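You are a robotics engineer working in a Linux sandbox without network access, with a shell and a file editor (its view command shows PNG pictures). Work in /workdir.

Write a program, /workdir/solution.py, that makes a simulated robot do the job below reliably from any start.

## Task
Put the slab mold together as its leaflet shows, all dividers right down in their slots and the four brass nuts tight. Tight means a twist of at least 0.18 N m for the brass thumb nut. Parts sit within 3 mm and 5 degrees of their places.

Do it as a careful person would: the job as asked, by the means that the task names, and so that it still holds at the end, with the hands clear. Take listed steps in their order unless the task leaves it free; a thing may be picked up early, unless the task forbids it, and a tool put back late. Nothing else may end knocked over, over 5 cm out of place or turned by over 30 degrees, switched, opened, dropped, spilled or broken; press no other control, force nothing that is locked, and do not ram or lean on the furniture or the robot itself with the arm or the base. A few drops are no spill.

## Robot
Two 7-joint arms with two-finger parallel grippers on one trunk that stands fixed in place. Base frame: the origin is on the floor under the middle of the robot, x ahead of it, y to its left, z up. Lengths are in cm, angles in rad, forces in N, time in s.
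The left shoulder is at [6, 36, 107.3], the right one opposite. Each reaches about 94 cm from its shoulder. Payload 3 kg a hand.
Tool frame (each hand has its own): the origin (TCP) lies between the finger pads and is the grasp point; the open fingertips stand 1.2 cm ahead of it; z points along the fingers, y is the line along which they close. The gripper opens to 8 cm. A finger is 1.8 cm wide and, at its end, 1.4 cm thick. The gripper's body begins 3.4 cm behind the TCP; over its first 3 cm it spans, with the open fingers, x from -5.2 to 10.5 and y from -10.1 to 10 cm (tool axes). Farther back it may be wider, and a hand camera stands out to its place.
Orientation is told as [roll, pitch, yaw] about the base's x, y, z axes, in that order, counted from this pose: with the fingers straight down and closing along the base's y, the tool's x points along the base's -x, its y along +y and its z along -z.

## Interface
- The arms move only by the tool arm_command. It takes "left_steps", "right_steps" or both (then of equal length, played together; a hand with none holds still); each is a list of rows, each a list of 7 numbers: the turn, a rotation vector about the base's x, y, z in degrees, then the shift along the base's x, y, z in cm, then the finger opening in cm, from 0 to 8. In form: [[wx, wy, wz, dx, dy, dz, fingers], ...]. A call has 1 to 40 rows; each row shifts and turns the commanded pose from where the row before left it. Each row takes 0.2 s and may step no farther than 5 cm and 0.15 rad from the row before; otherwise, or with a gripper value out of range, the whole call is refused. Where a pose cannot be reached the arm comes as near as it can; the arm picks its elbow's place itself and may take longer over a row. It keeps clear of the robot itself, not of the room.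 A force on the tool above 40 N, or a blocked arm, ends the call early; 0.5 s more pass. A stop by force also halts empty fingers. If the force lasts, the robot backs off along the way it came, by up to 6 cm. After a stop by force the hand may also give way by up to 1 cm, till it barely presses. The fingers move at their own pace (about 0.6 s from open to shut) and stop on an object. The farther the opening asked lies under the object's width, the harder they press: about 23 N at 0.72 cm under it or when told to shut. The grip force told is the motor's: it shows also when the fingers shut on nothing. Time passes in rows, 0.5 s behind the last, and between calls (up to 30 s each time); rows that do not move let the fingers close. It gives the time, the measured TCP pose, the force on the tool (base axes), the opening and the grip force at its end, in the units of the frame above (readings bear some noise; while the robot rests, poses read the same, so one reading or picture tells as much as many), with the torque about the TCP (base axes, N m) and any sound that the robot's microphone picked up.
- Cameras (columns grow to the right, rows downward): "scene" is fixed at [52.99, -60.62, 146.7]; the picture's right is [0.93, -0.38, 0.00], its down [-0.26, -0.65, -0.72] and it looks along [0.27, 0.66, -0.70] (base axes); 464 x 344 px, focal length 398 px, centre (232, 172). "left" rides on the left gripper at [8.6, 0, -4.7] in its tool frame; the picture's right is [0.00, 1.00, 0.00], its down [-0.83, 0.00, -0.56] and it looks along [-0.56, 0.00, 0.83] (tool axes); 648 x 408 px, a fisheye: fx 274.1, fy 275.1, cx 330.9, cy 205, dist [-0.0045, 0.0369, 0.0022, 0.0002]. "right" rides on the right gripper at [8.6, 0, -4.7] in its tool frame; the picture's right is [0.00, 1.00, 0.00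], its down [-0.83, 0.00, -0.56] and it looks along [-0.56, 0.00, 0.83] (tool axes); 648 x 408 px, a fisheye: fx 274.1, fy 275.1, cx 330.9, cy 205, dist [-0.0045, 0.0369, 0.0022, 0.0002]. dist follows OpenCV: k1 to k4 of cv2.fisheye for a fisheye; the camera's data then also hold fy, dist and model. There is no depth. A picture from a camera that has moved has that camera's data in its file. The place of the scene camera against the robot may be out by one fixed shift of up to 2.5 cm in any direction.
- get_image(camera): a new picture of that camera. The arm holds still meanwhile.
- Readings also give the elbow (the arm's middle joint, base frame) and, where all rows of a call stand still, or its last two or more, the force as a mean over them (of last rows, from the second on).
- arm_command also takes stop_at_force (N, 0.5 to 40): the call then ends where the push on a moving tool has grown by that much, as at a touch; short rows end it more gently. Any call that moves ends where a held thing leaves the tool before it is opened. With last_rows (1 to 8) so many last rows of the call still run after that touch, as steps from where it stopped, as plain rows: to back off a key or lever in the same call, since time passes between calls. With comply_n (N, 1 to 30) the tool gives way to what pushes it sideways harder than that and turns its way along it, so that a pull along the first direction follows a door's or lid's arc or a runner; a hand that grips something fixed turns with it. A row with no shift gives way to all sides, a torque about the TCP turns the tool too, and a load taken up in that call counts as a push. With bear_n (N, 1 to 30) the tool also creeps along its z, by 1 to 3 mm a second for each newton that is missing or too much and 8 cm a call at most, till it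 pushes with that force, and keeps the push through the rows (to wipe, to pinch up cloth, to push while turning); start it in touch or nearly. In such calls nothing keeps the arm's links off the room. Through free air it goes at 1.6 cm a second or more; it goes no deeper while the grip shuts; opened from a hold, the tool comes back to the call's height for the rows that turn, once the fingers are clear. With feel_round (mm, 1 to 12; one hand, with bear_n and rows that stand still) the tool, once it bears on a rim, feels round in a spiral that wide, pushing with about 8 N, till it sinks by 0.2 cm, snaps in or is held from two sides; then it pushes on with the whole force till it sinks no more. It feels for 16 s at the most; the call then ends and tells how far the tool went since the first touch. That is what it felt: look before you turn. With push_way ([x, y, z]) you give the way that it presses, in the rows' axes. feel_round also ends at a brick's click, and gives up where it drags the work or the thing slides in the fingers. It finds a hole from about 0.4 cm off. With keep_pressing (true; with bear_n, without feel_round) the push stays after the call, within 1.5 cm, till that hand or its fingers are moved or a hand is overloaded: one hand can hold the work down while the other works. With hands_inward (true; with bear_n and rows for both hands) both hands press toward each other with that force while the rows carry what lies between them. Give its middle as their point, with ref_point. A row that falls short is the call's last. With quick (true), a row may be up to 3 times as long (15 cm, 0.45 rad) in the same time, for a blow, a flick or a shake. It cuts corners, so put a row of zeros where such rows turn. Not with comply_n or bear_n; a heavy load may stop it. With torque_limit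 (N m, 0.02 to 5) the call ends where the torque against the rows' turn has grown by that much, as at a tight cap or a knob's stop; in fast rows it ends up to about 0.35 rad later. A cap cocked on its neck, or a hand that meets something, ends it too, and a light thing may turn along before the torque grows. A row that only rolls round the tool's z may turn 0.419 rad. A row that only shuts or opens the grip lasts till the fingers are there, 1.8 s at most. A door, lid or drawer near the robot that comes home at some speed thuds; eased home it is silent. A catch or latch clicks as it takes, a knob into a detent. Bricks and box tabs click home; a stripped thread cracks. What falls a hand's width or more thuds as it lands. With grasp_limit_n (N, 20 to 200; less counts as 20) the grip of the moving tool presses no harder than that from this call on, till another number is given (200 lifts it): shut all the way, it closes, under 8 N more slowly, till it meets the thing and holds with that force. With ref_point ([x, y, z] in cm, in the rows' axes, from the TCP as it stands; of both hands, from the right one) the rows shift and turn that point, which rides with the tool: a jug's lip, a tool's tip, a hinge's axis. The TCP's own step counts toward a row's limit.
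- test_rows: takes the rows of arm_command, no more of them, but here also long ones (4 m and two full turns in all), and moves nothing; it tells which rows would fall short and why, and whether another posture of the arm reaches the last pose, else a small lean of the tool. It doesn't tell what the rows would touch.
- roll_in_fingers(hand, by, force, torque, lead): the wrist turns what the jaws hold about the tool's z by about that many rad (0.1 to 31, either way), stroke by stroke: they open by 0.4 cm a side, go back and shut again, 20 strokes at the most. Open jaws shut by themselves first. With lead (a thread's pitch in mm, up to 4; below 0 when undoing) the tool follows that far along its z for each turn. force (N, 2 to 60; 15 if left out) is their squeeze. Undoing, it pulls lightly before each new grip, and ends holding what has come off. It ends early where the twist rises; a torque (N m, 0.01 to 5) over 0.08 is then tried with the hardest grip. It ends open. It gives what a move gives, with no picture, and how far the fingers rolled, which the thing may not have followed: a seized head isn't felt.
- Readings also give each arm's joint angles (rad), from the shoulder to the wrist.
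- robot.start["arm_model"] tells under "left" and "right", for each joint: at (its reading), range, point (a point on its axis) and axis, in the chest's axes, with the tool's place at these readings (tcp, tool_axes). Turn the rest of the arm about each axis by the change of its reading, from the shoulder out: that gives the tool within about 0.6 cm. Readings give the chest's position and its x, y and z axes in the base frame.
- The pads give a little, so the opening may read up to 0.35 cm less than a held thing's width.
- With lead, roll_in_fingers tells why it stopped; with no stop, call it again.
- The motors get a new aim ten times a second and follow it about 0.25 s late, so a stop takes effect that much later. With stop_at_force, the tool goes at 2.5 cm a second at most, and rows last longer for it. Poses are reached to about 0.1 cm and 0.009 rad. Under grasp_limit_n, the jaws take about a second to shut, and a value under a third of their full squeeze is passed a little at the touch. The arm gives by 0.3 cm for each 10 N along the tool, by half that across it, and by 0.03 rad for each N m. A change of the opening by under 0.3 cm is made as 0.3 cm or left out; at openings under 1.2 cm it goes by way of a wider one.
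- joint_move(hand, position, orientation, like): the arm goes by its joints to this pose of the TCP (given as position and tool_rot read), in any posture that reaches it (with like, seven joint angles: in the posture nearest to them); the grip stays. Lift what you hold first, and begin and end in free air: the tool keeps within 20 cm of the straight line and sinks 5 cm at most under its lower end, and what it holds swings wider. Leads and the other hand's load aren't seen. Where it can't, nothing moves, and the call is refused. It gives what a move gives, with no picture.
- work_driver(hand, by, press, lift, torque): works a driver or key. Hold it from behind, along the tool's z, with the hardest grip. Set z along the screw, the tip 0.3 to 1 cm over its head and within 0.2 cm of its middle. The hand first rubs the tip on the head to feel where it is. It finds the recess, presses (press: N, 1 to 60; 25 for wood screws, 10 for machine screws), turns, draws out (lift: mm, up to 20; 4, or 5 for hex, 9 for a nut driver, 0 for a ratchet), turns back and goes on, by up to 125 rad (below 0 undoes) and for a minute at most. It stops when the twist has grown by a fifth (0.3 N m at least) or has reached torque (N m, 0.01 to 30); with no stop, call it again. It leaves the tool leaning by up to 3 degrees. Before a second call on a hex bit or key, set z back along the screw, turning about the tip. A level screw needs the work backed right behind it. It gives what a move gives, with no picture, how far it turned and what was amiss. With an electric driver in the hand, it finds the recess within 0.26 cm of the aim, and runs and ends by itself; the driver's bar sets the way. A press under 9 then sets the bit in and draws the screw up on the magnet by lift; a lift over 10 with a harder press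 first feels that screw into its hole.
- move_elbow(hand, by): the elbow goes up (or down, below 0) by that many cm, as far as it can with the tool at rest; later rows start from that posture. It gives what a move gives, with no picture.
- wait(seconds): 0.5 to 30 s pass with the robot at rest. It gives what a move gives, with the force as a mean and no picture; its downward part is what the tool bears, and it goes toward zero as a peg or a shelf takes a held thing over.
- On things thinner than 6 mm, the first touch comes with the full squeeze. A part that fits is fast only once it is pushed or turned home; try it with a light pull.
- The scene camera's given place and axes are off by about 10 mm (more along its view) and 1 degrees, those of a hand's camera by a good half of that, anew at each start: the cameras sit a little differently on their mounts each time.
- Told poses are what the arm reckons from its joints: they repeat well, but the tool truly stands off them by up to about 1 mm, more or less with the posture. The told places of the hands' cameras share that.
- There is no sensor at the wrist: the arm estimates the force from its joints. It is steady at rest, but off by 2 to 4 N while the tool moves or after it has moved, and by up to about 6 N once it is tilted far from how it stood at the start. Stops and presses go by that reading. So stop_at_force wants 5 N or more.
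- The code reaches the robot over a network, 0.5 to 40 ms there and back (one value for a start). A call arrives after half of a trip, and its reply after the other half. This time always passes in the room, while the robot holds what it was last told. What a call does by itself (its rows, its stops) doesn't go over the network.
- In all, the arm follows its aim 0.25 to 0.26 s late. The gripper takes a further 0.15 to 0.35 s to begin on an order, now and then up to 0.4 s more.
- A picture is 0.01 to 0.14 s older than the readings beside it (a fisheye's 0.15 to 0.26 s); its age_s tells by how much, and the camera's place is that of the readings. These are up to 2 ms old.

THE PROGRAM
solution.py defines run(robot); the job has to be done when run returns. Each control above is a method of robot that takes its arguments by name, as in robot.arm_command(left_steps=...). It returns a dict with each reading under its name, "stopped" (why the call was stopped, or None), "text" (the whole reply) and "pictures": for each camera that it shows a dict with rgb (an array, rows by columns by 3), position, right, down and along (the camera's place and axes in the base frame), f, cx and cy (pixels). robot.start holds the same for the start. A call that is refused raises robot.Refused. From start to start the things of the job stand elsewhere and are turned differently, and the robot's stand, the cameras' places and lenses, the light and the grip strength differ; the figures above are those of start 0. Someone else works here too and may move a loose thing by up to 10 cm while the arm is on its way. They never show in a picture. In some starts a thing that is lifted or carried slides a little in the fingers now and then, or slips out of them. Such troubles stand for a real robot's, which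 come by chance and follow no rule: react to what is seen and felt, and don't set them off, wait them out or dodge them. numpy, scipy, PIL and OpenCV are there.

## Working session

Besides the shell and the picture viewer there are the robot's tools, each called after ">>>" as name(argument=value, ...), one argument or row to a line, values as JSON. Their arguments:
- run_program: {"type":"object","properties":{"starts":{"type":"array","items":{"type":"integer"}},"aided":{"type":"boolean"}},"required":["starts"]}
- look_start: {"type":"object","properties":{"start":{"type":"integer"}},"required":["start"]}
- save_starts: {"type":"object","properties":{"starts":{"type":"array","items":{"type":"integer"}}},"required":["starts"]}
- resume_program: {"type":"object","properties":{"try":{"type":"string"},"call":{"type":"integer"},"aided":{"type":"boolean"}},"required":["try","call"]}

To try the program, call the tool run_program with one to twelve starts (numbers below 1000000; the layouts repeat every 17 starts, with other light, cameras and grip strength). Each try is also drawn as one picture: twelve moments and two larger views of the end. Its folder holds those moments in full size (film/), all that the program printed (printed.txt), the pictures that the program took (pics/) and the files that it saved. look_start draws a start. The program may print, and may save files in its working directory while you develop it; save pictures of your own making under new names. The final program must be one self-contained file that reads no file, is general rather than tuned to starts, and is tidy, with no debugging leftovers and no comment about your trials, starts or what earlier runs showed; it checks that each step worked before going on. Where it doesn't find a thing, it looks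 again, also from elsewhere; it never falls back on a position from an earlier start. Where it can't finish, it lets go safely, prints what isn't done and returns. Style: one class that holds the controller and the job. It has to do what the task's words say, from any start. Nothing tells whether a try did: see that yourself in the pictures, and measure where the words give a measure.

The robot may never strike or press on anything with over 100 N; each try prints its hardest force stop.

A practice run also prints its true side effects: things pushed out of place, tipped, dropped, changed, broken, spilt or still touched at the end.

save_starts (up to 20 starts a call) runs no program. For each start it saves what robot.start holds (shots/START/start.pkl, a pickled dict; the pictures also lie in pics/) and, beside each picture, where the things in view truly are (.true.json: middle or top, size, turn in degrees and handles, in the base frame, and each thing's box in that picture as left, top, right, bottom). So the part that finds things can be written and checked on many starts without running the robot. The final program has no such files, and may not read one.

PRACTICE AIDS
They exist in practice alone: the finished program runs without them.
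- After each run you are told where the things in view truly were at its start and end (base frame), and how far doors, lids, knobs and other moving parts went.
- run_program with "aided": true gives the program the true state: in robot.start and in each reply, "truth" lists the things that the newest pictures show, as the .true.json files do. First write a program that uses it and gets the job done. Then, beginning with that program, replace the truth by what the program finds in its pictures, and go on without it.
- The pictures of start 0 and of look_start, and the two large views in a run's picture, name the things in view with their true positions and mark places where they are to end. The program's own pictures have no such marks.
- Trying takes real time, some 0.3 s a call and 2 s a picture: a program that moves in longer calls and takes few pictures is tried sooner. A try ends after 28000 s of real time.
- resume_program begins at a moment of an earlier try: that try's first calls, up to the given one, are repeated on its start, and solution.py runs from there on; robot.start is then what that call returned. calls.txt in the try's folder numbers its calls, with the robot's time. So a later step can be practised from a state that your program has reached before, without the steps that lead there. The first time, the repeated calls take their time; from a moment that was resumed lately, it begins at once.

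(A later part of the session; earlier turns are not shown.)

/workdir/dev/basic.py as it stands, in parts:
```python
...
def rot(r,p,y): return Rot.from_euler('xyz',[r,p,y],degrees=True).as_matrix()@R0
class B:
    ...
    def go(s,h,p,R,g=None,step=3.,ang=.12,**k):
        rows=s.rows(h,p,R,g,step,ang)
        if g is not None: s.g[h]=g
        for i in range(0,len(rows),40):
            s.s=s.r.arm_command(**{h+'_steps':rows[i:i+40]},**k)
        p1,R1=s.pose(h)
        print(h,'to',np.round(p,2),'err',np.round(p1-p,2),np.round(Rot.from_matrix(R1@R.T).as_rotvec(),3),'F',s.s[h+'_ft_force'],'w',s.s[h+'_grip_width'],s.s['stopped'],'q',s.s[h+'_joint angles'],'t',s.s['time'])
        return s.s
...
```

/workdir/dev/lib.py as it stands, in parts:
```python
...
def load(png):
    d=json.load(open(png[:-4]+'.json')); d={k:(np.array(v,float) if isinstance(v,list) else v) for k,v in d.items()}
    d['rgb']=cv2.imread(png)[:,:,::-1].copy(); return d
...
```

```bash
cd /workdir
cat > dev/eng.py <<'E'
import numpy as np, cv2
from scipy.spatial.transform import Rotation as Rot
def pose(p=(0,0,0),r=(0,0,0)):
    T=np.eye(4); T[:3,:3]=Rot.from_rotvec(r).as_matrix(); T[:3,3]=p; return T
inv=np.linalg.inv
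def app(T,X): return X@T[:3,:3].T+T[:3,3]
def twist(T): return np.r_[T[:3,3],Rot.from_matrix(T[:3,:3]).as_rotvec()]
def project(v,c):
    r=np.hypot(c[...,0],c[...,1])+1e-12; t=np.arctan2(r,c[...,2]); k=v['dist']; t2=t*t
    td=t*(1+t2*(k[0]+t2*(k[1]+t2*(k[2]+t2*k[3]))))/r
    return np.stack([v['cx']+v['f']*td*c[...,0],v['cy']+v['fy']*td*c[...,1]],-1)
def rays(v,uv):
    x=(uv[...,0]-v['cx'])/v['f']; y=(uv[...,1]-v['cy'])/v['fy']; r=np.hypot(x,y)+1e-12
    t=np.linspace(0,1.6,400); k=v['dist']; t2=t*t
    th=np.interp(r,t*(1+t2*(k[0]+t2*(k[1]+t2*(k[2]+t2*k[3])))),t)
    return np.stack([np.sin(th)*x/r,np.sin(th)*y/r,np.cos(th)],-1)
def camT(p):
    T=np.eye(4); u,_,w=np.linalg.svd(np.array([p['right'],p['down'],p['along']]).T); T[:3,:3]=u@w; T[:3,3]=p['position']; return T
def rect(v,C,T,x0,x1,y0,y1,s):
    xs=np.arange(x0,x1,1/s); ys=np.arange(y1,y0,-1/s)
    X=np.stack(np.broadcast_arrays(xs[None,:],ys[:,None],0.),-1)
    uv=project(v,app(inv(C)@T,X)).astype(np.float32)
    return cv2.remap(v['rgb'],uv[...,0],uv[...,1],cv2.INTER_CUBIC)
E
cat > dev/g1.py <<'E'
import sys,glob; sys.path.insert(0,'/workdir/dev')
from eng import *; from lib import load
from scipy.optimize import least_squares
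from scipy.ndimage import map_coordinates, gaussian_filter1d
def seg(a,b,n=None):
    a,b=np.array(a,float),np.array(b,float); n=n or max(3,int(np.linalg.norm(b-a)/.3))
    t=(np.arange(n)+.5)/n; return a+np.outer(t*.9+.05,b-a),np.tile((b-a)/np.linalg.norm(b-a),(n,1))
def basepts(h,L=13,W=8.6):
    c=[(L,W,h),(-L,W,h),(-L,-W,h),(L,-W,h)]
    S=[seg(c[i],c[(i+1)%4]) for i in range(4)]
    return np.vstack([s[0] for s in S]),np.vstack([s[1] for s in S])
def meas(v,C,X,D,rng):
    Ci=inv(C); u=project(v,app(Ci,X)); t=project(v,app(Ci,X+D*.01))-u; t/=np.linalg.norm(t,axis=1)[:,None]; n=np.c_[t[:,1],-t[:,0]]
    ctr=project(v,app(Ci,X+(X.mean(0)-X)*.01))-u; n*=np.sign((ctr*n).sum(1))[:,None]
    s=np.arange(-rng-3,rng+3.01,.25); g=v['rgb'].astype(float).mean(2)
    P=sum(map_coordinates(g,[u[:,1,None]+n[:,1,None]*s+k*t[:,1,None],u[:,0,None]+n[:,0,None]*s+k*t[:,0,None]],order=1) for k in(-1,0,1))/3
    G=gaussian_filter1d(P,3,axis=1,order=1)[:,12:-12]; s=s[12:-12]; i=np.clip(G.argmax(1),1,len(s)-2); r=np.arange(len(i))
    a,b,c=G[r,i-1],G[r,i],G[r,i+1]; o=s[i]+.25*np.clip(.5*(a-c)/(a-2*b+c-1e-9),-1,1)
    ok=(b>1.5)&(u[:,0]>30)&(u[:,0]<618)&(u[:,1]>8)&(u[:,1]<275)
    return u+n*o[:,None],n,ok
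B=pose((80,6.8,74),(0,0,-np.pi/2)); out={}
for hand,ids in(('left',[5,7,9,11,14,16,19,21,23,25,28,30,32]),('right',[64,66,68,75,78])):
    V=[load(f'/workdir/runs/003_start0/pics/{i:03d}_{hand}.png') for i in ids]
    x=np.r_[np.zeros(6),1.5,0,0,0]
    for rng in(16,16,10,6,3,2,2):
        def mk(x): return pose(x[:3],x[3:6]),B@pose((x[7],x[8],0),(0,0,x[9])),basepts(x[6])
        K,Bb,(X,D)=mk(x); M=[meas(v,camT(v)@K,app(Bb,X),D@Bb[:3,:3].T,rng) for v in V]
        def f(x):
            K,Bb,(X,D)=mk(x)
            return np.concatenate([((project(v,app(inv(camT(v)@K)@Bb,X))-m[0])*m[1]).sum(1)[m[2]] for v,m in zip(V,M)]+[x[7:]*[10,10,300],[(x[6]-1.5)*(1 if hand=='left' else 100)]])
        r=least_squares(f,x,loss='cauchy',f_scale=rng/4); x=r.x
    print(hand,x.round(4),np.median(abs(r.fun))); out[hand]=pose(x[:3],x[3:6])
import pickle; pickle.dump(out,open('/workdir/dev/K0.pkl','wb'))
E
python3 dev/g1.py
```

```text
left [-7.5600e-02  4.5490e-01 -9.2470e-01  5.8000e-03  3.5000e-03 -4.0000e-04
  2.2636e+00 -8.0900e-02 -2.2400e-02  2.3000e-03] 0.49627743622184634
right [ 3.0990e-01 -1.4173e+00  2.5661e+00 -1.8900e-02 -1.6000e-03  3.3000e-03
  1.5000e+00 -3.5500e-02 -9.4100e-02 -1.0700e-02] 0.14351258536569395
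```

```bash
cd /workdir; cat >> dev/g1.py <<'E'
def over(v,C,X,sc=1):
    im=cv2.resize(v['rgb'],None,fx=sc,fy=sc,interpolation=cv2.INTER_CUBIC)
    for u in project(v,app(inv(C),X)): cv2.circle(im,tuple(np.int32((u+.5)*sc)),1,(255,0,0),-1)
    return im
ims=[]
for hand,i in(('left',5),('left',11),('left',19),('left',28),('right',66),('right',78)):
    v=load(f'/workdir/runs/003_start0/pics/{i:03d}_{hand}.png')
    ims.append(over(v,camT(v)@out[hand],app(B,basepts(2.26 if hand=='left' else 1.5)[0])))
cv2.imwrite('/workdir/v/a.png',np.vstack([np.hstack(ims[i:i+2]) for i in(0,2,4)])[:,:,::-1])
E
python3 dev/g1.py
```

```text
left [-7.5600e-02  4.5490e-01 -9.2470e-01  5.8000e-03  3.5000e-03 -4.0000e-04
  2.2636e+00 -8.0900e-02 -2.2400e-02  2.3000e-03] 0.49627743622184634
right [ 3.0990e-01 -1.4173e+00  2.5661e+00 -1.8900e-02 -1.6000e-03  3.3000e-03
  1.5000e+00 -3.5500e-02 -9.4100e-02 -1.0700e-02] 0.14351258536569395
```

View /workdir/v/a.png

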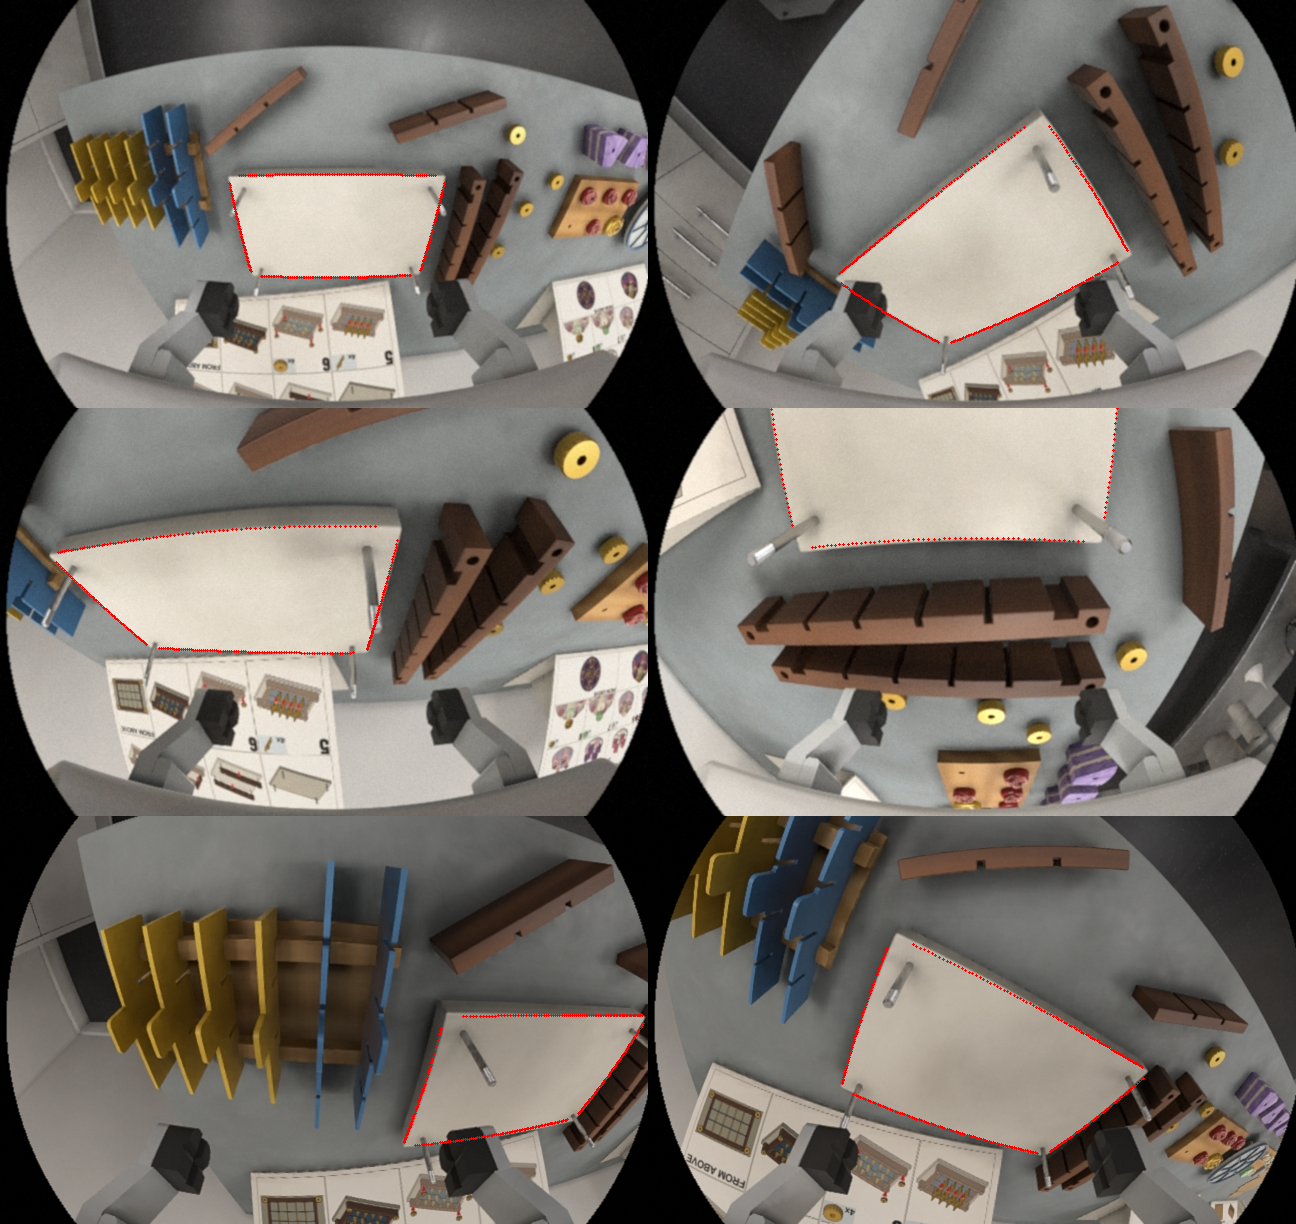

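```bash
cd /workdir; cat > dev/eng2.py <<'E'
import sys; sys.path.insert(0,'/workdir/dev')
from eng import *
from types import SimpleNamespace as NS
from scipy.ndimage import gaussian_filter1d
TABLE,WHITE,BROWN,BLUE,YELLOW,BRASS,STEEL,WOOD,DARK,MASK=range(10)
G=dict(h=1.5,sx=11.3,sy=6.9,sr=.3,hr=.375,wx=9.5,ww=1.3,wd=.5,gx=(1.8,5.4),gw=.42,gd=.5,dx=2.,sd=.5,dh=3.9,tw=2.8,nh=2.,nw=.42,dt=.3)
def comb(length,y0,y1,z0,z1,cuts):
    xs=[-length/2]+[e for c,w in sorted(cuts) for e in(c-w/2,c+w/2)]+[length/2]
    return [((a,y0,z0),(b,y1,z1)) for a,b in zip(xs[::2],xs[1::2])]
def shape(boxes,mat,cyls=(),holes=()):
    B=np.array(boxes,float).reshape(-1,2,3); P=[]; D=[]; E=[]
    for lo,hi in B:
        for a in range(3):
            b,c=[k for k in range(3) if k!=a]
            n=max(1,int(round((hi[a]-lo[a])/.15)))
            for u in(lo[b],hi[b]):
                for w in(lo[c],hi[c]):
                    p=np.zeros((n,3)); p[:,a]=lo[a]+(np.arange(n)+.5)*(hi[a]-lo[a])/n; p[:,b]=u; p[:,c]=w
                    cnt=0
                    for sb in(-.01,.01):
                        for sc in(-.01,.01):
                            q=p.copy(); q[:,b]+=sb; q[:,c]+=sc
                            cnt=cnt+((q[:,None]>B[:,0])&(q[:,None]<B[:,1])).all(2).any(1)
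                    k=cnt%2==1; P.append(p[k]); D.append(np.tile(np.eye(3)[a],(k.sum(),1)))
    for x,y,r,z in [(x,y,r,z) for x,y,r,z0,z1,m in cyls for z in(z0,z1)]+[(x,y,r,z) for x,y,r,z0,z1 in holes for z in(z0,z1)]:
        n=int(2*np.pi*r/.12); a=np.arange(n)*2*np.pi/n
        P.append(np.c_[x+r*np.cos(a),y+r*np.sin(a),np.full(n,z)]); D.append(np.c_[-np.sin(a),np.cos(a),np.zeros(n)])
    corners=np.vstack([B.reshape(-1,3)]+[[(x-r,y-r,z0),(x+r,y+r,z1)] for x,y,r,z0,z1,m in cyls])
    return NS(boxes=B,mat=mat,cyls=cyls,holes=holes,P=np.vstack(P),D=np.vstack(D),bound=np.array([[corners.min(0),corners.max(0)]]))
def shapes(g=G):
    g=NS(**g); S={}
    S['base']=shape([((-13,-8.6,0),(13,8.6,g.h))],WHITE,[(a*g.sx,b*g.sy,g.sr,g.h,7.5,STEEL) for a in(-1,1) for b in(-1,1)])
    nar=[(s*x,g.gw) for x in g.gx for s in(-1,1)]; wide=[(-g.wx,g.ww),(g.wx,g.ww)]
    S['long']=shape([((-12.2,-.9+g.wd,0),(12.2,.9,4))]+comb(24.4,-.9,-.9+g.wd,0,4,nar+wide),BROWN,holes=[(s*g.sx,0,g.hr,0,4) for s in(-1,1)])
    S['short']=shape([((-6.5,-.6+g.sd,0),(6.5,.6,4))]+comb(13,-.6,-.6+g.sd,0,4,[(-g.dx,g.gw),(g.dx,g.gw)]),BROWN)
    t=g.dt/2; tab=[((-g.tw/2,-t,g.dh),(g.tw/2,t,5.9))]
    S['blue']=shape([((-9.4,-t,0),(9.4,t,g.nh))]+comb(18.8,-t,t,g.nh,g.dh,[(x,g.nw) for x,_ in nar])+tab,BLUE)
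    S['yellow']=shape([((-6.5,-t,g.nh),(6.5,t,g.dh))]+comb(13,-t,t,0,g.nh,[(-g.dx,g.nw),(g.dx,g.nw)])+tab,YELLOW)
    S['nut']=shape([],BRASS,[(0,0,1.3,.4,1.4,BRASS),(0,0,.7,0,.4,BRASS)],[(0,0,.3,0,1.4)])
    S['holder']=shape([((-9.5,-5.6,0),(9.5,5.6,.6)),((-9.5,-4.8,.6),(9.5,-3.2,1.8)),((-9.5,3.2,.6),(9.5,4.8,1.8))],WOOD)
    return S
def handshape(w):
    b=[((-3.5,-10.5,-9),(3.8,10.5,-3.2))]
    for s in(-1,1):
        for x,y0,y1,z0,z1 in((1.15,-.15,1.65,-1.2,1.4),(1.3,.1,2.9,-3.6,-.9)):
            ys=sorted((s*(w/2+y0),s*(w/2+y1))); b.append(((-x,ys[0],z0),(x,ys[1],z1)))
    B=np.array(b); return NS(boxes=B,mat=MASK,cyls=(),holes=(),bound=np.array([[B[:,0].min(0),B[:,1].max(0)]]))
def slabs(o,d,B):
    i=1/np.where(abs(d)<1e-9,1e-9,d); a=(B[:,0]-o)*i[:,None]; b=(B[:,1]-o)*i[:,None]
    n=np.minimum(a,b); t=n.max(2); f=np.maximum(a,b).min(2)
    return t,f,n
def cast(origin,dirs,items,table=74.):
    N=len(dirs); T=np.where(dirs[:,2]<-1e-3,(table-.02-origin[2])/np.minimum(dirs[:,2],-1e-3),1e4); I=np.full(N,-1); M=np.zeros(N,int); Nn=np.tile([0,0,1.],(N,1))
    for k,(s,P) in enumerate(items):
        o=(origin-P[:3,3])@P[:3,:3]; D=dirs@P[:3,:3]
        t,f,_=slabs(o,D,s.bound); j=np.flatnonzero((t[:,0]<f[:,0])&(f[:,0]>0)&(t[:,0]<T))
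        if not len(j): continue
        d=D[j]; r=np.arange(len(j)); best=np.full(len(j),np.inf); nor=np.zeros((len(j),3)); mat=np.full(len(j),s.mat)
        if len(s.boxes):
            t,f,n=slabs(o,d,s.boxes); t=np.where((t<f)&(t>0),t,np.inf); b=t.argmin(1); best=t[r,b]; ax=n[r,b].argmax(1); nor[r,ax]=-np.sign(d[r,ax])
        for x,y,rad,z0,z1,m in s.cyls:
            e=o[:2]-(x,y); A=(d[:,:2]**2).sum(1)+1e-12; Bq=d[:,:2]@e; q=Bq*Bq-A*(e@e-rad*rad); sq=np.sqrt(np.maximum(q,0))
            dz=np.where(abs(d[:,2])<1e-9,1e-9,d[:,2]); za,zb=(z0-o[2])/dz,(z1-o[2])/dz; zn=np.minimum(za,zb); side=(-Bq-sq)/A
            t=np.maximum(zn,side); hit=(q>0)&(t<np.minimum(np.maximum(za,zb),(-Bq+sq)/A))&(t>0)&(t<best)
            nn=np.where((zn>side)[:,None],np.outer(-np.sign(dz),[0,0,1]),np.c_[(e+t[:,None]*d[:,:2])/rad,np.zeros(len(j))])
            best=np.where(hit,t,best); nor[hit]=nn[hit]; mat[hit]=m
        h=best<T[j]; X=o+np.where(h,best,0)[:,None]*d
        for x,y,rad,z0,z1 in s.holes: mat[(np.hypot(X[:,0]-x,X[:,1]-y)<rad)&(abs(nor[:,2])>.5)]=DARK
        jj=j[h]; T[jj]=best[h]; I[jj]=k; M[jj]=mat[h]; Nn[jj]=nor[h]@P[:3,:3].T
    return T,I,M,Nn
TOP=np.array([(140,145,145),(225,220,205),(140,95,75),(70,110,155),(190,155,55),(200,160,60),(150,150,150),(150,110,65),(40,30,25),(90,90,90)],float)
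SIDE=TOP*np.array([1,.62,.5,.55,.6,.6,.8,.6,1,1])[:,None]
def tone(M,N):
    u=np.clip(N[:,2:],0,1); return TOP[M]*u+SIDE[M]*(1-u)
def samples(v,C,items,k,gap=1.5,table=74.):
    s,T=items[k]; P,D=[s.P],[s.D]; o=app(inv(T),C[:3,3])
    for x,y,r,z0,z1,m in s.cyls:
        e=o[:2]-(x,y); L=np.linalg.norm(e)
        if L>r*1.05:
            z=np.arange(z0+.075,z1,.15)
            for a in np.arctan2(e[1],e[0])+np.array([-1,1])*np.arccos(r/L):
                P.append(np.c_[np.full(len(z),x+r*np.cos(a)),np.full(len(z),y+r*np.sin(a)),z]); D.append(np.tile([0,0,1.],(len(z),1)))
    P,D=np.vstack(P),np.vstack(D); A=inv(C)@T; c=app(A,P); u=project(v,c); t=project(v,c+D@A[:3,:3].T*.01)-u; L=np.linalg.norm(t,axis=1)+1e-9
    H,W=v['rgb'].shape[:2]
    ok=(u[:,0]>5)&(u[:,0]<W-6)&(u[:,1]>5)&(u[:,1]<H-6)&(np.hypot(u[:,0]-v['cx'],u[:,1]-v['cy'])<312)&((np.arange(len(P))*.618034)%1<L*15/gap)
    P,D,c,u,t=P[ok],D[ok],c[ok],u[ok],(t/L[:,None])[ok]
    dist=np.linalg.norm(c,axis=1); ok=cast(C[:3,3],(c/dist[:,None])@C[:3,:3].T,items,table)[0]>dist-.06
    P,D,u,t=P[ok],D[ok],u[ok],t[ok]; n=np.c_[t[:,1],-t[:,0]]
    off=np.array([-3,-1.6,-.4,.4,1.6,3]); _,I,M,N=cast(C[:3,3],rays(v,u[:,None]+n[:,None]*off[:,None]).reshape(-1,3)@C[:3,:3].T,items,table)
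    col=tone(M,N).reshape(-1,6,3); M=M.reshape(-1,6); I=I.reshape(-1,6)
    step=col[:,3]-col[:,2]; size=np.linalg.norm(step,axis=1)
    near=np.linalg.norm(col[:,1]-col[:,2],axis=1)+np.linalg.norm(col[:,4]-col[:,3],axis=1)
    ok=(size>20)&(M!=MASK).all(1)&(near<.35*size)&((I[:,2]==k)|(I[:,3]==k))
    return NS(P=P[ok],D=D[ok],u=u[ok],t=t[ok],n=n[ok],step=step[ok],M=M[ok][:,2:4],N=N.reshape(-1,6,3)[ok][:,2:4])
def measure(v,S,rng):
    s=np.arange(-rng-2,rng+2.01,.5); N=len(S.u)
    if not N: S.q=S.u; S.w=np.zeros(0); S.off=S.w; return S
    pts=(S.u[:,None,None]+S.n[:,None,None]*s[None,:,None,None]+S.t[:,None,None]*np.array([-.8,.8])[None,None,:,None]).reshape(N,-1,2).astype(np.float32)
    prof=cv2.remap(v['f32'],pts[...,0],pts[...,1],cv2.INTER_CUBIC).reshape(N,len(s),2,3).mean(2)
    size=np.linalg.norm(S.step,axis=1); g=gaussian_filter1d((prof*(S.step/size[:,None])[:,None]).sum(2),1.3,axis=1,order=1)*2
    peak=np.zeros_like(g); peak[:,1:-1]=np.where((g[:,1:-1]>=g[:,:-2])&(g[:,1:-1]>g[:,2:]),g[:,1:-1],0); peak[:,abs(s)>rng]=0
    i=np.clip((np.minimum(peak,size[:,None]*.3)*np.exp(-.5*(s/rng)**2)).argmax(1),1,len(s)-2); r=np.arange(N)
    a,b,c=g[r,i-1],g[r,i],g[r,i+1]; S.off=s[i]+.25*np.clip((a-c)/np.minimum(a-2*b+c,-1e-6),-1,1)
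    S.q=S.u+S.n*S.off[:,None]; S.g=peak[r,i]; S.w=np.clip((peak[r,i]-np.maximum(3,.05*size))/12,0,1); return S
def var(T,sig): return NS(T=T.copy(),T0=T.copy(),sig=np.broadcast_to(np.array(sig,float),6).copy())
def chain(c):
    T=np.eye(4); out=[]
    for f in c:
        T=T@(f if isinstance(f,np.ndarray) else f.T)
        if not isinstance(f,np.ndarray): out.append((f,T))
    return T,out
def fit(views,ranges,lens=None,verbose=False):
    """views: list of (v, camera chain, [(shape, chain, measured?)])"""
    for rng in ranges:
        obs=[]
        for v,cc,things in views:
            C=chain(cc)[0]; items=[(s,chain(c)[0]) for s,c,_ in things]
            obs+=[(v,cc,c,measure(v,samples(v,C,items,k,max(1.5,rng/2)),rng),k) for k,(s,c,use) in enumerate(things) if use]
        V=list({id(f):f for _,cc,c,_,_ in obs for f in cc+c if not isinstance(f,np.ndarray)}.values()); ix={id(f):6*i for i,f in enumerate(V)}; n=6*len(V)
        for it in range(4):
            H=np.zeros((n+6,n+6)); b=np.zeros(n+6); sc=max(.4,rng/(2+it))
            for f in V:
                i=ix[id(f)]; H[i:i+6,i:i+6]+=np.diag(f.sig**-2); b[i:i+6]-=twist(inv(f.T0)@f.T)/f.sig**2
            H[n:,n:]+=np.eye(6)*(1e-2 if lens else 1e12)
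            for v,cc,c,S,k in obs:
                if not len(S.P): S.r=S.w; continue
                C,fc=chain(cc); T,ft=chain(c); X=app(T,S.P); Ci=inv(C); u=project(v,app(Ci,X)); S.r=r=((S.q-u)*S.n).sum(1)
                g=np.stack([((project(v,app(Ci,X+e*1e-3))-u)*S.n).sum(1)*1e3 for e in np.eye(3)],1); J=np.zeros((len(r),n+6))
                for sg,fs in((1,ft),(-1,fc)):
                    for f,A in fs:
                        gl=g@A[:3,:3]; i=ix[id(f)]; J[:,i:i+6]+=sg*np.c_[gl,np.cross(app(inv(A),X),gl)]
                if lens:
                    for j,key in enumerate(('f','fy','cx','cy')): J[:,n+j]=((project({**v,key:v[key]+1},app(Ci,X))-u)*S.n).sum(1)
                    for j in range(2): J[:,n+4+j]=((project({**v,'dist':v['dist']+np.eye(4)[j]*.01},app(Ci,X))-u)*S.n).sum(1)
                w=S.w/(1+(r/sc)**2)/.6**2; H+=J.T@(J*w[:,None]); b+=J.T@(w*r)
            x=np.linalg.solve(H,b)
            for f in V: i=ix[id(f)]; f.T=f.T@pose(x[i:i+3],x[i+3:i+6])
            if lens:
                for v,_,_ in views:
                    for j,key in enumerate(('f','fy','cx','cy')): v[key]+=x[n+j]
                    v['dist']=v['dist']+np.r_[x[n+4:]*.01,0,0]
        r=np.concatenate([S.r[S.w>.3] for *_,S,k in obs])
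        if verbose: print(rng,len(r),np.median(abs(r)).round(3),(abs(r)<1).mean().round(3))
    cov=np.linalg.inv(H)
    for f in V: i=ix[id(f)]; f.sd=np.sqrt(np.diag(cov)[i:i+6])
    return obs
def draw(v,obs,sc=2):
    im=cv2.resize(v['rgb'],None,fx=sc,fy=sc,interpolation=cv2.INTER_CUBIC)
    for vv,_,_,S,k in obs:
        if vv is v:
            for u,r,w in zip(S.u,S.r,S.w):
                x,y=np.int32((u+.5)*sc); im[y,x]=(0,0,255) if w<.1 else (0,255,0) if abs(r)<.7 else (255,0,0)
    return im
E
cp dev/basic.py solution.py; cat >> solution.py <<'E'
def run(robot):
    b=B(robot); D=[]
    def shot(h,p,e,g=None):
        b.go(h,p,rot(*e),g); s=robot.wait(seconds=1); r=robot.get_image(camera=h)
        D.append(dict(hand=h,read={k:v for k,v in s.items() if k!='pictures'},pic=r['pictures'][h]))
    b.go('right',[45,-45,105],rot(0,0,0))
    for p,e in [([66,6,98],(0,0,0)),([70,6,90],(0,0,0)),([74,6,88],(0,15,0)),([72,14,88],(0,0,-40)),([70,0,90],(0,0,35)),([76,12,88],(0,0,-90)),([72,16,88],(0,-20,0)),([72,20,92],(-20,0,0)),([72,12,92],(20,0,0)),
                ([73,26,86],(0,0,0)),([75,26,84],(0,10,0)),([78,24,85],(0,0,90)),([75,25,85],(0,0,70)),([79,30,86],(0,0,90)),([66,19,84],(0,0,0)),([62,17,83],(0,15,20)),([66,29,80],(0,0,0)),([72,38,80],(0,-20,0)),([74,39,81],(0,0,0))]:
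        shot('left',p,e)
    for g in (4,1.8,0): shot('left',[60,30,95],(0,0,0),g)
    b.go('left',[50,40,100],rot(0,0,0),8)
    b.go('right',[60,-20,100],rot(0,0,0))
    for p,e in [([66,-20,92],(0,0,0)),([70,-14,88],(0,0,0)),([71,-14,87],(0,0,-70)),([71,-20,86],(0,0,-90)),([71,-24,87],(0,0,80)),([71,-31,84],(0,0,88)),([70,-25,86],(0,-15,40)),([64,-2,84],(0,0,35)),([72,0,90],(0,0,30)),([72,0,92],(0,20,0)),([72,0,92],(0,-20,0)),([72,0,92],(-20,0,0))]:
        shot('right',p,e)
    b.go('right',[62,-15,100],rot(0,0,0))
    b.go('right',[62,-8,100],rot(0,0,90))
    for g,yaw in((8,0),(8,-90),(0,-90),(0,-180)):
        b.go('left',[62,22,90],rot(0,0,yaw),g)
        shot('right',[62,-4,94],(0,-45,90))
    pickle.dump(D,open('D.pkl','wb'))
E
```

```text
(no output)
```

>>> run_program(
  starts=[0],
  aided=true,
)

```text
start 0: the program ran to its end; ended at 157 s after 123 calls; force stops 0; side effects: none; picture: runs/006_start0/film.png
truly, at the start (base frame, cm): long mold wall middle [83.0, 24.2, 76.0], turned 3.0 degrees; short mold wall middle [63.7, -2.0, 76.0], turned 125.0 degrees; long divider middle [71.7, -11.4, 77.5], turned -3.0 degrees; long mold wall middle [81.7, 28.8, 76.0], turned -2.0 degrees; short mold wall middle [63.9, 18.7, 76.0], turned -67.0 degrees; long divider middle [71.5, -14.7, 77.5], turned -3.0 degrees; cross divider middle [71.3, -18.0, 77.5], turned -3.0 degrees; cross divider middle [71.1, -21.3, 77.5], turned -3.0 degrees; cross divider middle [70.9, -24.5, 77.5], turned -3.0 degrees; cross divider middle [70.7, -27.8, 77.5], turned -3.0 degrees; brass thumb nut middle [72.1, 40.1, 74.7], turned 162.0 degrees; brass thumb nut middle [65.7, 29.4, 74.7], turned 2.0 degrees; brass thumb nut middle [77.1, 35.8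, 74.7], turned -150.0 degrees; brass thumb nut middle [85.8, 33.9, 74.7], turned 105.0 degrees; divider holder middle [71.2, -19.6, 74.9], turned -93.0 degrees; purple soap wedge middle [65.1, 45.8, 76.2], turned -179.0 degrees
truly, at the end (base frame, cm): long mold wall middle [83.0, 24.2, 76.0], turned 3.0 degrees; short mold wall middle [63.7, -2.0, 76.0], turned 125.0 degrees; long divider middle [71.7, -11.4, 77.5], turned -3.0 degrees; long mold wall middle [81.7, 28.8, 76.0], turned -2.0 degrees; short mold wall middle [63.9, 18.7, 76.0], turned -67.0 degrees; long divider middle [71.5, -14.7, 77.5], turned -3.0 degrees; cross divider middle [71.3, -18.0, 77.5], turned -3.0 degrees; cross divider middle [71.1, -21.3, 77.5], turned -3.0 degrees; cross divider middle [70.9, -24.5, 77.5], turned -3.0 degrees; cross divider middle [70.7, -27.8, 77.5], turned -3.0 degrees; brass thumb nut middle [72.1, 40.1, 74.7], turned 162.0 degrees; brass thumb nut middle [65.7, 29.4, 74.7], turned 2.0 degrees; brass thumb nut middle [77.1, 35.8, 74.7], turned -150.0 degrees; brass thumb nut middle [85.8, 33.9, 74.7], turned 105.0 degrees; divider holder middle [71.2, -19.6, 74.9], turned -93.0 degrees; purple soap wedge middle [65.1, 45.8, 76.2], turned -179.0 degrees
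.     0.004] F [-0.6, -0.5, 1.8] w 7.99 None q [-0.024, 0.524, 0.188, 2.007, 0.108, 0.4, -0.668] t 113.5
right to [64 -2 84] err [ 0.04 -0.11 -0.03] [ 0.006 -0.    -0.005] F [-1.0, 0.2, -0.6] w 7.99 None q [0.489, 0.668, 0.044, 1.719, -0.031, 0.752, -0.059] t 117.1
right to [72  0 90] err [-0.03  0.02  0.05] [-0.004  0.001  0.001] F [-1.5, 0.1, 0.9] w 7.99 None q [0.483, 0.833, 0.024, 1.251, -0.024, 1.059, -0.012] t 120.0
right to [72  0 92] err [-0.19 -0.03 -0.38] [ 0.021 -0.069  0.102] F [0.7, -0.8, 0.8] w 7.99 None q [0.45, 1.216, 0.056, 0.485, 0.065, 1.695, 0.372] t 123.2
right to [72  0 92] err [ 0.   -0.04  0.04] [-0.    -0.003 -0.005] F [-0.1, -0.4, 1.0] w 7.99 None q [0.593, 0.658, -0.091, 1.607, -0.222, 0.585, 0.703] t 126.7
right to [72  0 92] err [-0.06  0.06 -0.07] [0.002 0.005 0.004] F [-0.6, 1.5, 1.9] w 7.99 None q [0.625, 1.012, -0.101, 0.874, -0.206, 1.452, 0.604] t 129.7
right to [ 62 -15 100] err [ 0.04 -0.06 -0.11] [ 0.002 -0.002  0.   ] F [-0.2, -0.1, 0.8] w 7.99 None q [0.407, 0.222, -0.052, 1.974, 0.014, 0.944, 0.347] t 133.2
right to [ 62  -8 100] err [-0.01 -0.05  0.15] [-0.005 -0.     0.002] F [-0.2, -0.1, 0.4] w 7.99 None q [0.318, 0.304, 0.159, 1.852, -0.063, 0.993, -1.068] t 136.5
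left to [62 22 90] err [ 0.   -0.04 -0.05] [0.005 0.007 0.004] F [-0.7, -0.6, 2.2] w 7.99 None q [-0.105, 0.347, 0.356, 2.107, -0.187, 0.724, 0.379] t 138.6
right to [62 -4 94] err [ 0.01 -0.02  0.06] [-0.    -0.009 -0.004] F [-1.2, 0.2, 2.2] w 7.99 None q [-0.019, 0.422, 0.461, 2.011, 0.976, 0.658, -1.965] t 140.5
left to [62 22 90] err [ 0.    0.02 -0.06] [ 0.002 -0.    -0.005] F [-0.9, -1.7, 1.5] w 7.99 None q [-0.365, 0.394, 0.621, 2.107, -0.342, 0.737, -1.1] t 145.4
right to [62 -4 94] err [ 0.   -0.05 -0.04] [0.002 0.003 0.006] F [-1.2, -0.1, 2.4] w 7.99 None q [-0.021, 0.426, 0.457, 2.004, 0.965, 0.675, -1.957] t 146.1
left to [62 22 90] err [ 0.04 -0.02 -0.03] [ 0.002 -0.    -0.001] F [-0.3, -1.2, -0.2] w 0.0 None q [-0.361, 0.396, 0.62, 2.105, -0.342, 0.738, -1.094] t 148.9
right to [62 -4 94] err [-0.01 -0.05  0.  ] [ 0.002  0.001 -0.003] F [-0.8, -0.2, 1.1] w 7.99 None q [-0.021, 0.424, 0.459, 2.007, 0.972, 0.668, -1.955] t 149.6
left to [62 22 90] err [0.01 0.01 0.  ] [-0.003  0.002 -0.   ] F [-1.4, -1.6, 0.1] w 0.0 None q [-0.628, 0.511, 0.902, 2.089, -0.557, 0.801, -2.525] t 154.5
right to [62 -4 94] err [-0.01 -0.04  0.  ] [ 0.002  0.001 -0.003] F [-0.8, 0.3, 1.7] w 7.99 None q [-0.021, 0.424, 0.459, 2.007, 0.972, 0.668, -1.955] t 155.2
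```

```bash
cd /workdir; cat > dev/g2.py <<'E'
from eng2 import *
import time
np.set_printoptions(precision=4,suppress=True,linewidth=200)
D=pickle.load(open('/workdir/runs/006_start0/D.pkl','rb')) if (pickle:=__import__('pickle')) else 0
R0=np.diag([-1.,1,-1])
def toolT(s,h):
    T=np.eye(4); T[:3,:3]=Rot.from_euler('xyz',s[h+'_tool_rot']).as_matrix()@R0; T[:3,3]=s[h+'_position']; return T
nom={}
for h in('left','right'):
    Ms=[inv(toolT(d['read'],h))@camT(d['pic']) for d in D if d['hand']==h]
    tw=np.array([twist(inv(Ms[0])@M) for M in Ms]); nom[h]=Ms[0]@pose(tw.mean(0)[:3],tw.mean(0)[3:])
def build(S,K=None,things=None):
    if K is None:
        K0=pickle.load(open('/workdir/dev/K0.pkl','rb')); K={h:var(nom[h]@K0[h],[2,2,2,.05,.05,.05]) for h in nom}
        K['left'].T=nom['left']@pose((-.0756,.1,-.35),(.004,.003,0))
    def th(kind,x,y,yaw,z=74,sig=(.1,.1,.02,1e-4,1e-4,.02)): return (kind,var(pose((x,y,z),(0,0,np.radians(yaw))),sig))
    ds=(.1,.1,.1,.03,.005,.02)
    things=things or [th('base',80,6.8,-90),th('long',83,24.2,3),th('long',81.7,28.8,-2),th('short',63.7,-2,125),th('short',63.9,18.7,-67),
        th('blue',71.7,-11.4,-3,74.6,ds),th('blue',71.5,-14.7,-3,74.6,ds)]+[th('yellow',x,y,-3,74.6,ds) for x,y in((71.3,-18),(71.1,-21.3),(70.9,-24.5),(70.7,-27.8))]+[th('nut',x,y,0) for x,y in((72.1,40.1),(65.7,29.4),(77.1,35.8),(85.8,33.9))]+[th('holder',71.2,-19.6,-93)]
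    views=[]
    for d in D[:34]:
        v=d['pic']; v['f32']=v['rgb'].astype(np.float32); h=d['hand']; v['hand']=h
        if 'pert' not in d: d['pert']=var(np.eye(4),[.05,.05,.05,.001,.001,.001])
        tool=[camT(v)@inv(nom[h]),d['pert']]
        views.append((v,tool+[K[h]],[(S[k],[f],k not in('holder','nut')) for k,f in things]+[(handshape(d['read'][h+'_grip_width']),tool,False)]))
    return views,K,things
if __name__=='__main__':
    print(nom)
    views,K,things=build(shapes())
    t=time.time(); obs=fit(views,[8,6,4,3,2,2],verbose=True); print(time.time()-t)
    for h in K: print(h,twist(inv(nom[h])@K[h].T),K[h].sd)
    for k,f in things: print(k,twist(inv(f.T0)@f.T))
    print(np.array([twist(d['pert'].T) for d in D[:34]]).std(0))
    pickle.dump((K,things,[d['pert'] for d in D[:34]]),open('/workdir/dev/fit.pkl','wb'))
    cv2.imwrite('/workdir/v/a.png',np.vstack([draw(views[i][0],obs) for i in(12,24)])[:,:,::-1])
E
cd dev; python3 g2.py
```

```text
{'left': array([[-0.001 , -0.8279, -0.5609,  8.6167],
       [ 1.    , -0.0007, -0.0007,  0.006 ],
       [ 0.0002, -0.5609,  0.8279, -4.7738],
       [ 0.    ,  0.    ,  0.    ,  1.    ]]), 'right': array([[-0.0015, -0.8274, -0.5615,  8.6221],
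       [ 1.    , -0.0013, -0.0008, -0.0124],
       [-0.0001, -0.5615,  0.8274, -4.7558],
       [ 0.    ,  0.    ,  0.    ,  1.    ]])}
8 21112 0.634 0.654
6 26813 0.427 0.79
4 38635 0.343 0.839
3 46578 0.305 0.87
2 45140 0.277 0.892
2 45899 0.274 0.894
18.009265184402466
left [-0.021   0.1764 -0.7962 -0.002   0.001   0.0011] [0.0158 0.0156 0.0147 0.0003 0.0004 0.0004]
right [ 0.2613 -0.5277  2.1701  0.0053 -0.0002 -0.0021] [0.0184 0.0179 0.0175 0.0004 0.0004 0.0005]
base [-0.0121 -0.0643  0.5279  0.0001 -0.0001 -0.0001]
long [ 0.0177  0.0789 -0.1531 -0.      0.     -0.0077]
long [ 0.0037  0.1477 -0.1748 -0.0001  0.0001  0.0007]
short [ 0.0395  0.145  -0.0589 -0.      0.     -0.0024]
short [-0.0681 -0.115  -0.1126 -0.     -0.     -0.    ]
blue [-0.0805 -0.045  -0.0384  0.0064  0.0025 -0.0083]
blue [-0.0694 -0.0483 -0.0112  0.0006  0.0038 -0.01  ]
yellow [-0.0585 -0.1128  0.0028 -0.017   0.001  -0.0086]
yellow [-0.0486 -0.1274  0.0336 -0.028   0.0021 -0.0094]
yellow [-0.0507 -0.1664  0.1433 -0.035   0.0116 -0.0206]
yellow [-0.0228 -0.294   0.0678 -0.0572  0.0003 -0.0104]
nut [0. 0. 0. 0. 0. 0.]
nut [0. 0. 0. 0. 0. 0.]
nut [0. 0. 0. 0. 0. 0.]
nut [0. 0. 0. 0. 0. 0.]
holder [ 0.  0.  0.  0.  0. -0.]
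[0.0673 0.0737 0.4228 0.0012 0.0016 0.0008]
```

View /workdir/v/a.png

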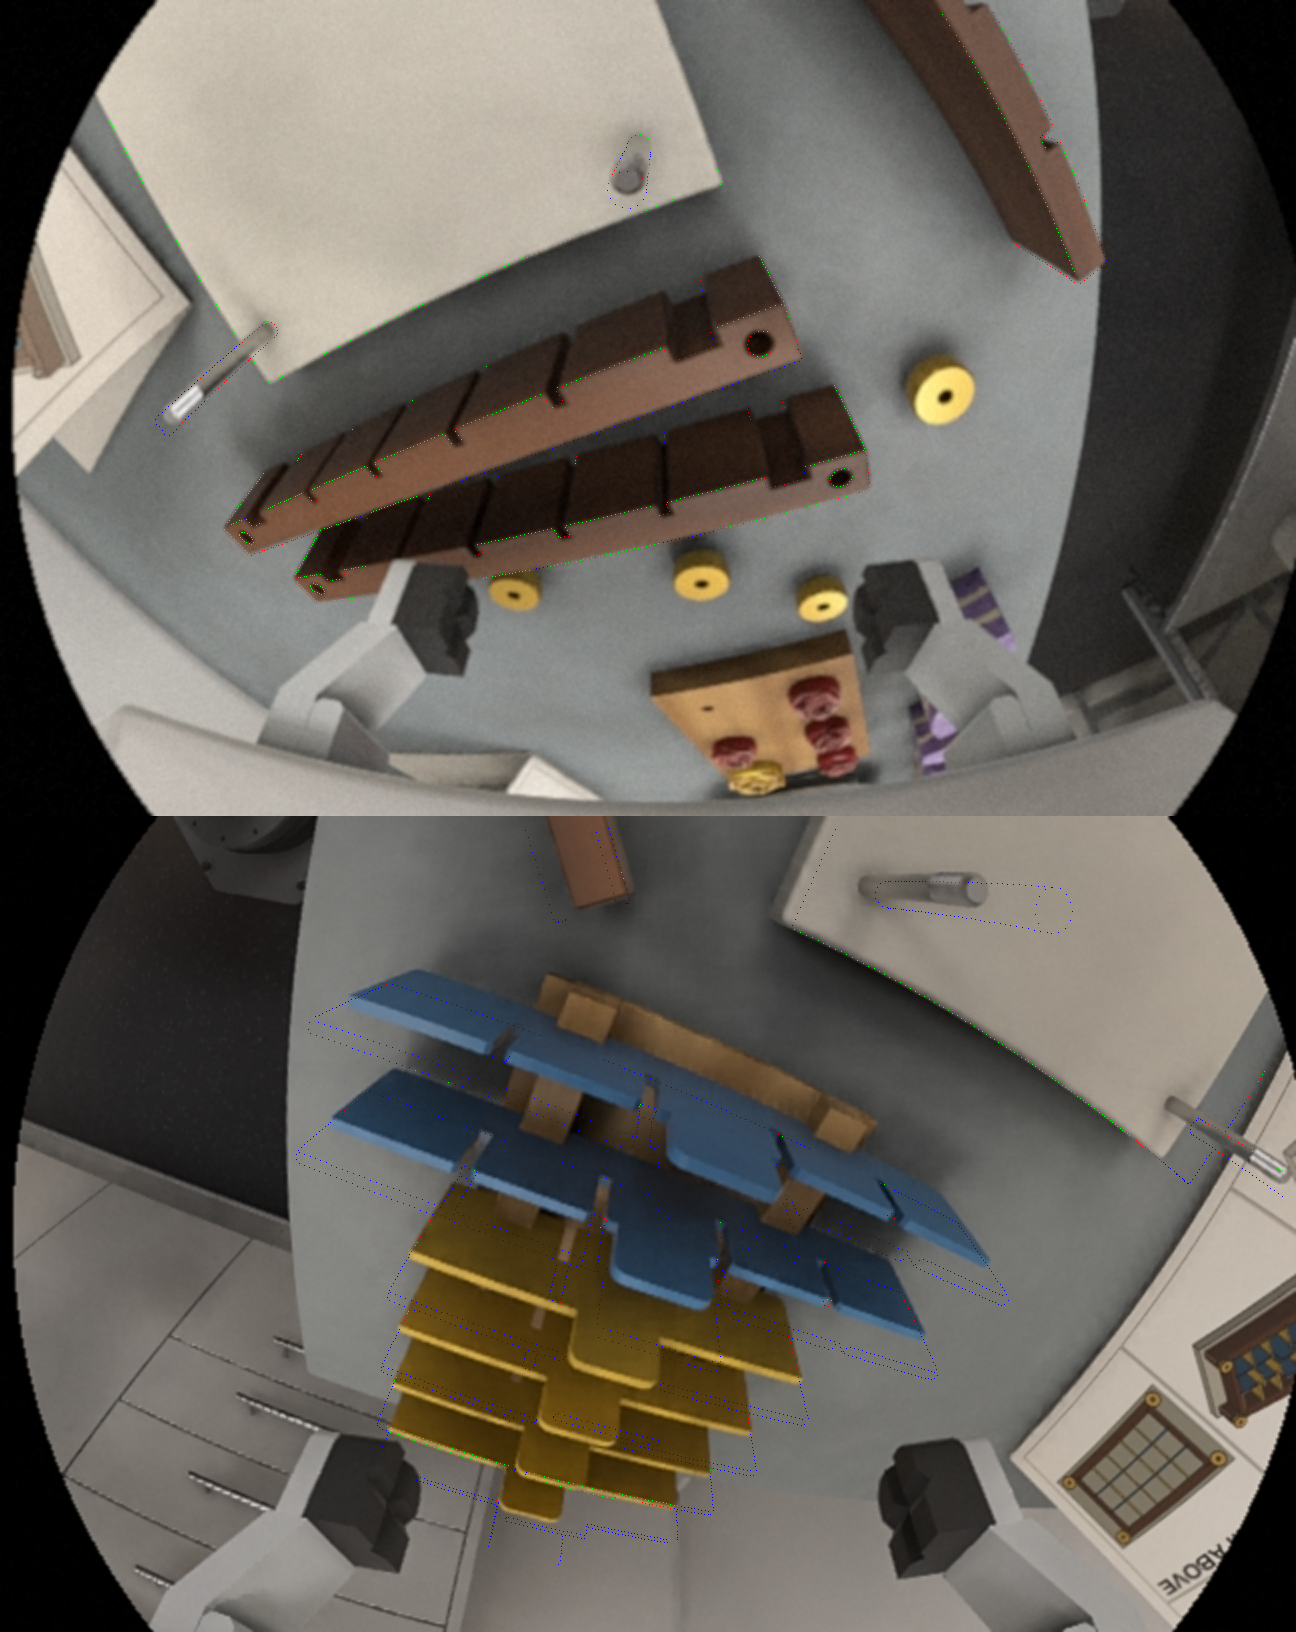

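```bash
cd /workdir/dev; sed -i 's/G=dict(h=1.5/G=dict(h=2.0/' eng2.py; python3 - <<'E'
import re
s=open('g2.py').read()
s=s.replace("K['left'].T=nom['left']@pose((-.0756,.1,-.35),(.004,.003,0))","K['left'].T=nom['left']@pose((-.02,.2,-.75),(-.002,.001,0.001)); K['right'].T=nom['right']@pose((.26,-.5,1.7),(.0053,0,-.002))")
s=s.replace("obs=fit(views,[8,6,4,3,2,2],verbose=True)","""
    for d in D[:34]: d['pert'].sig*=.02
    big=[(v,c,[(s,ch,u and s.mat in(WHITE,BROWN)) for s,ch,u in th]) for v,c,th in views]
    fit(big,[14,10,8,6,4],verbose=True)
    for d in D[:34]: d['pert'].sig*=50
    obs=fit(views,[4,3,2,2],verbose=True)""").replace("t=time.time(); \n","t=time.time()\n")
s=s.replace("""    cv2.imwrite('/workdir/v/a.png',np.vstack([draw(views[i][0],obs) for i in(12,24)])[:,:,::-1])""","""    cv2.imwrite('/workdir/v/a.png',np.vstack([draw(views[i][0],obs) for i in(24,)])[:,:,::-1])
    obs=fit(views,[2,2,2],lens=True,verbose=True); v=views[0][0]; print([v[k] for k in('f','fy','cx','cy','dist')])
    for h in K: print(h,twist(inv(nom[h])@K[h].T),K[h].sd)
    print(np.array([twist(d['pert'].T) for d in D[:34]]).std(0))""")
open('g2.py','w').write(s)
E
python3 g2.py | tail -42
```

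```text
       [ 1.    , -0.0007, -0.0007,  0.006 ],
       [ 0.0002, -0.5609,  0.8279, -4.7738],
       [ 0.    ,  0.    ,  0.    ,  1.    ]]), 'right': array([[-0.0015, -0.8274, -0.5615,  8.6221],
       [ 1.    , -0.0013, -0.0008, -0.0124],
       [-0.0001, -0.5615,  0.8274, -4.7558],
       [ 0.    ,  0.    ,  0.    ,  1.    ]])}
14 9710 0.509 0.723
10 13375 0.466 0.773
8 16521 0.453 0.783
6 21733 0.435 0.798
4 30736 0.411 0.817
4 48113 0.327 0.865
3 55675 0.3 0.884
2 54579 0.276 0.9
2 54529 0.274 0.9
20.592894077301025
left [-0.0014  0.2394 -0.8761 -0.0017  0.0012  0.0011] [0.0157 0.0156 0.0147 0.0003 0.0003 0.0004]
right [ 0.26   -0.1124  1.6632  0.0056  0.0001 -0.0026] [0.018  0.0174 0.0173 0.0003 0.0004 0.0005]
base [-0.0415 -0.0586  0.1224  0.0002 -0.     -0.0002]
long [ 0.0335  0.1137 -0.0559  0.      0.0001 -0.0078]
long [ 0.0125  0.1829 -0.0807 -0.      0.0001  0.0004]
short [ 0.0396  0.1365  0.0039 -0.     -0.     -0.0027]
short [-0.0925 -0.0986 -0.0032  0.     -0.      0.0003]
blue [-0.0651 -0.036   0.0407  0.005   0.0027 -0.0077]
blue [-0.0541 -0.0554  0.0589 -0.0014  0.0018 -0.0077]
yellow [-0.0454 -0.1067  0.077  -0.0151  0.0003 -0.0071]
yellow [-0.0353 -0.1233  0.071  -0.0177  0.0005 -0.007 ]
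yellow [-0.0242 -0.2067  0.0634 -0.0116  0.0007 -0.0076]
yellow [-0.0194 -0.1691  0.0555 -0.0006  0.0001 -0.008 ]
nut [0. 0. 0. 0. 0. 0.]
nut [0. 0. 0. 0. 0. 0.]
nut [0. 0. 0. 0. 0. 0.]
nut [0. 0. 0. 0. 0. 0.]
holder [ 0.  0.  0.  0.  0. -0.]
[0.0459 0.082  0.0545 0.0009 0.0011 0.0009]
2 54466 0.269 0.903
2 54525 0.272 0.903
2 54481 0.272 0.902
[np.float64(274.77345242402004), np.float64(275.1806967015863), np.float64(331.0114626541365), np.float64(204.7639259993005), array([-0.0068,  0.0373,  0.0022,  0.0002])]
left [ 0.0033  0.253  -0.9081 -0.0003  0.0016  0.0015] [0.0159 0.0158 0.016  0.0004 0.0005 0.0004]
right [ 0.261  -0.0991  1.6361  0.0073  0.0006 -0.0032] [0.0182 0.0175 0.0181 0.0005 0.0006 0.0005]
[0.0532 0.0832 0.0624 0.0009 0.0011 0.0011]
```

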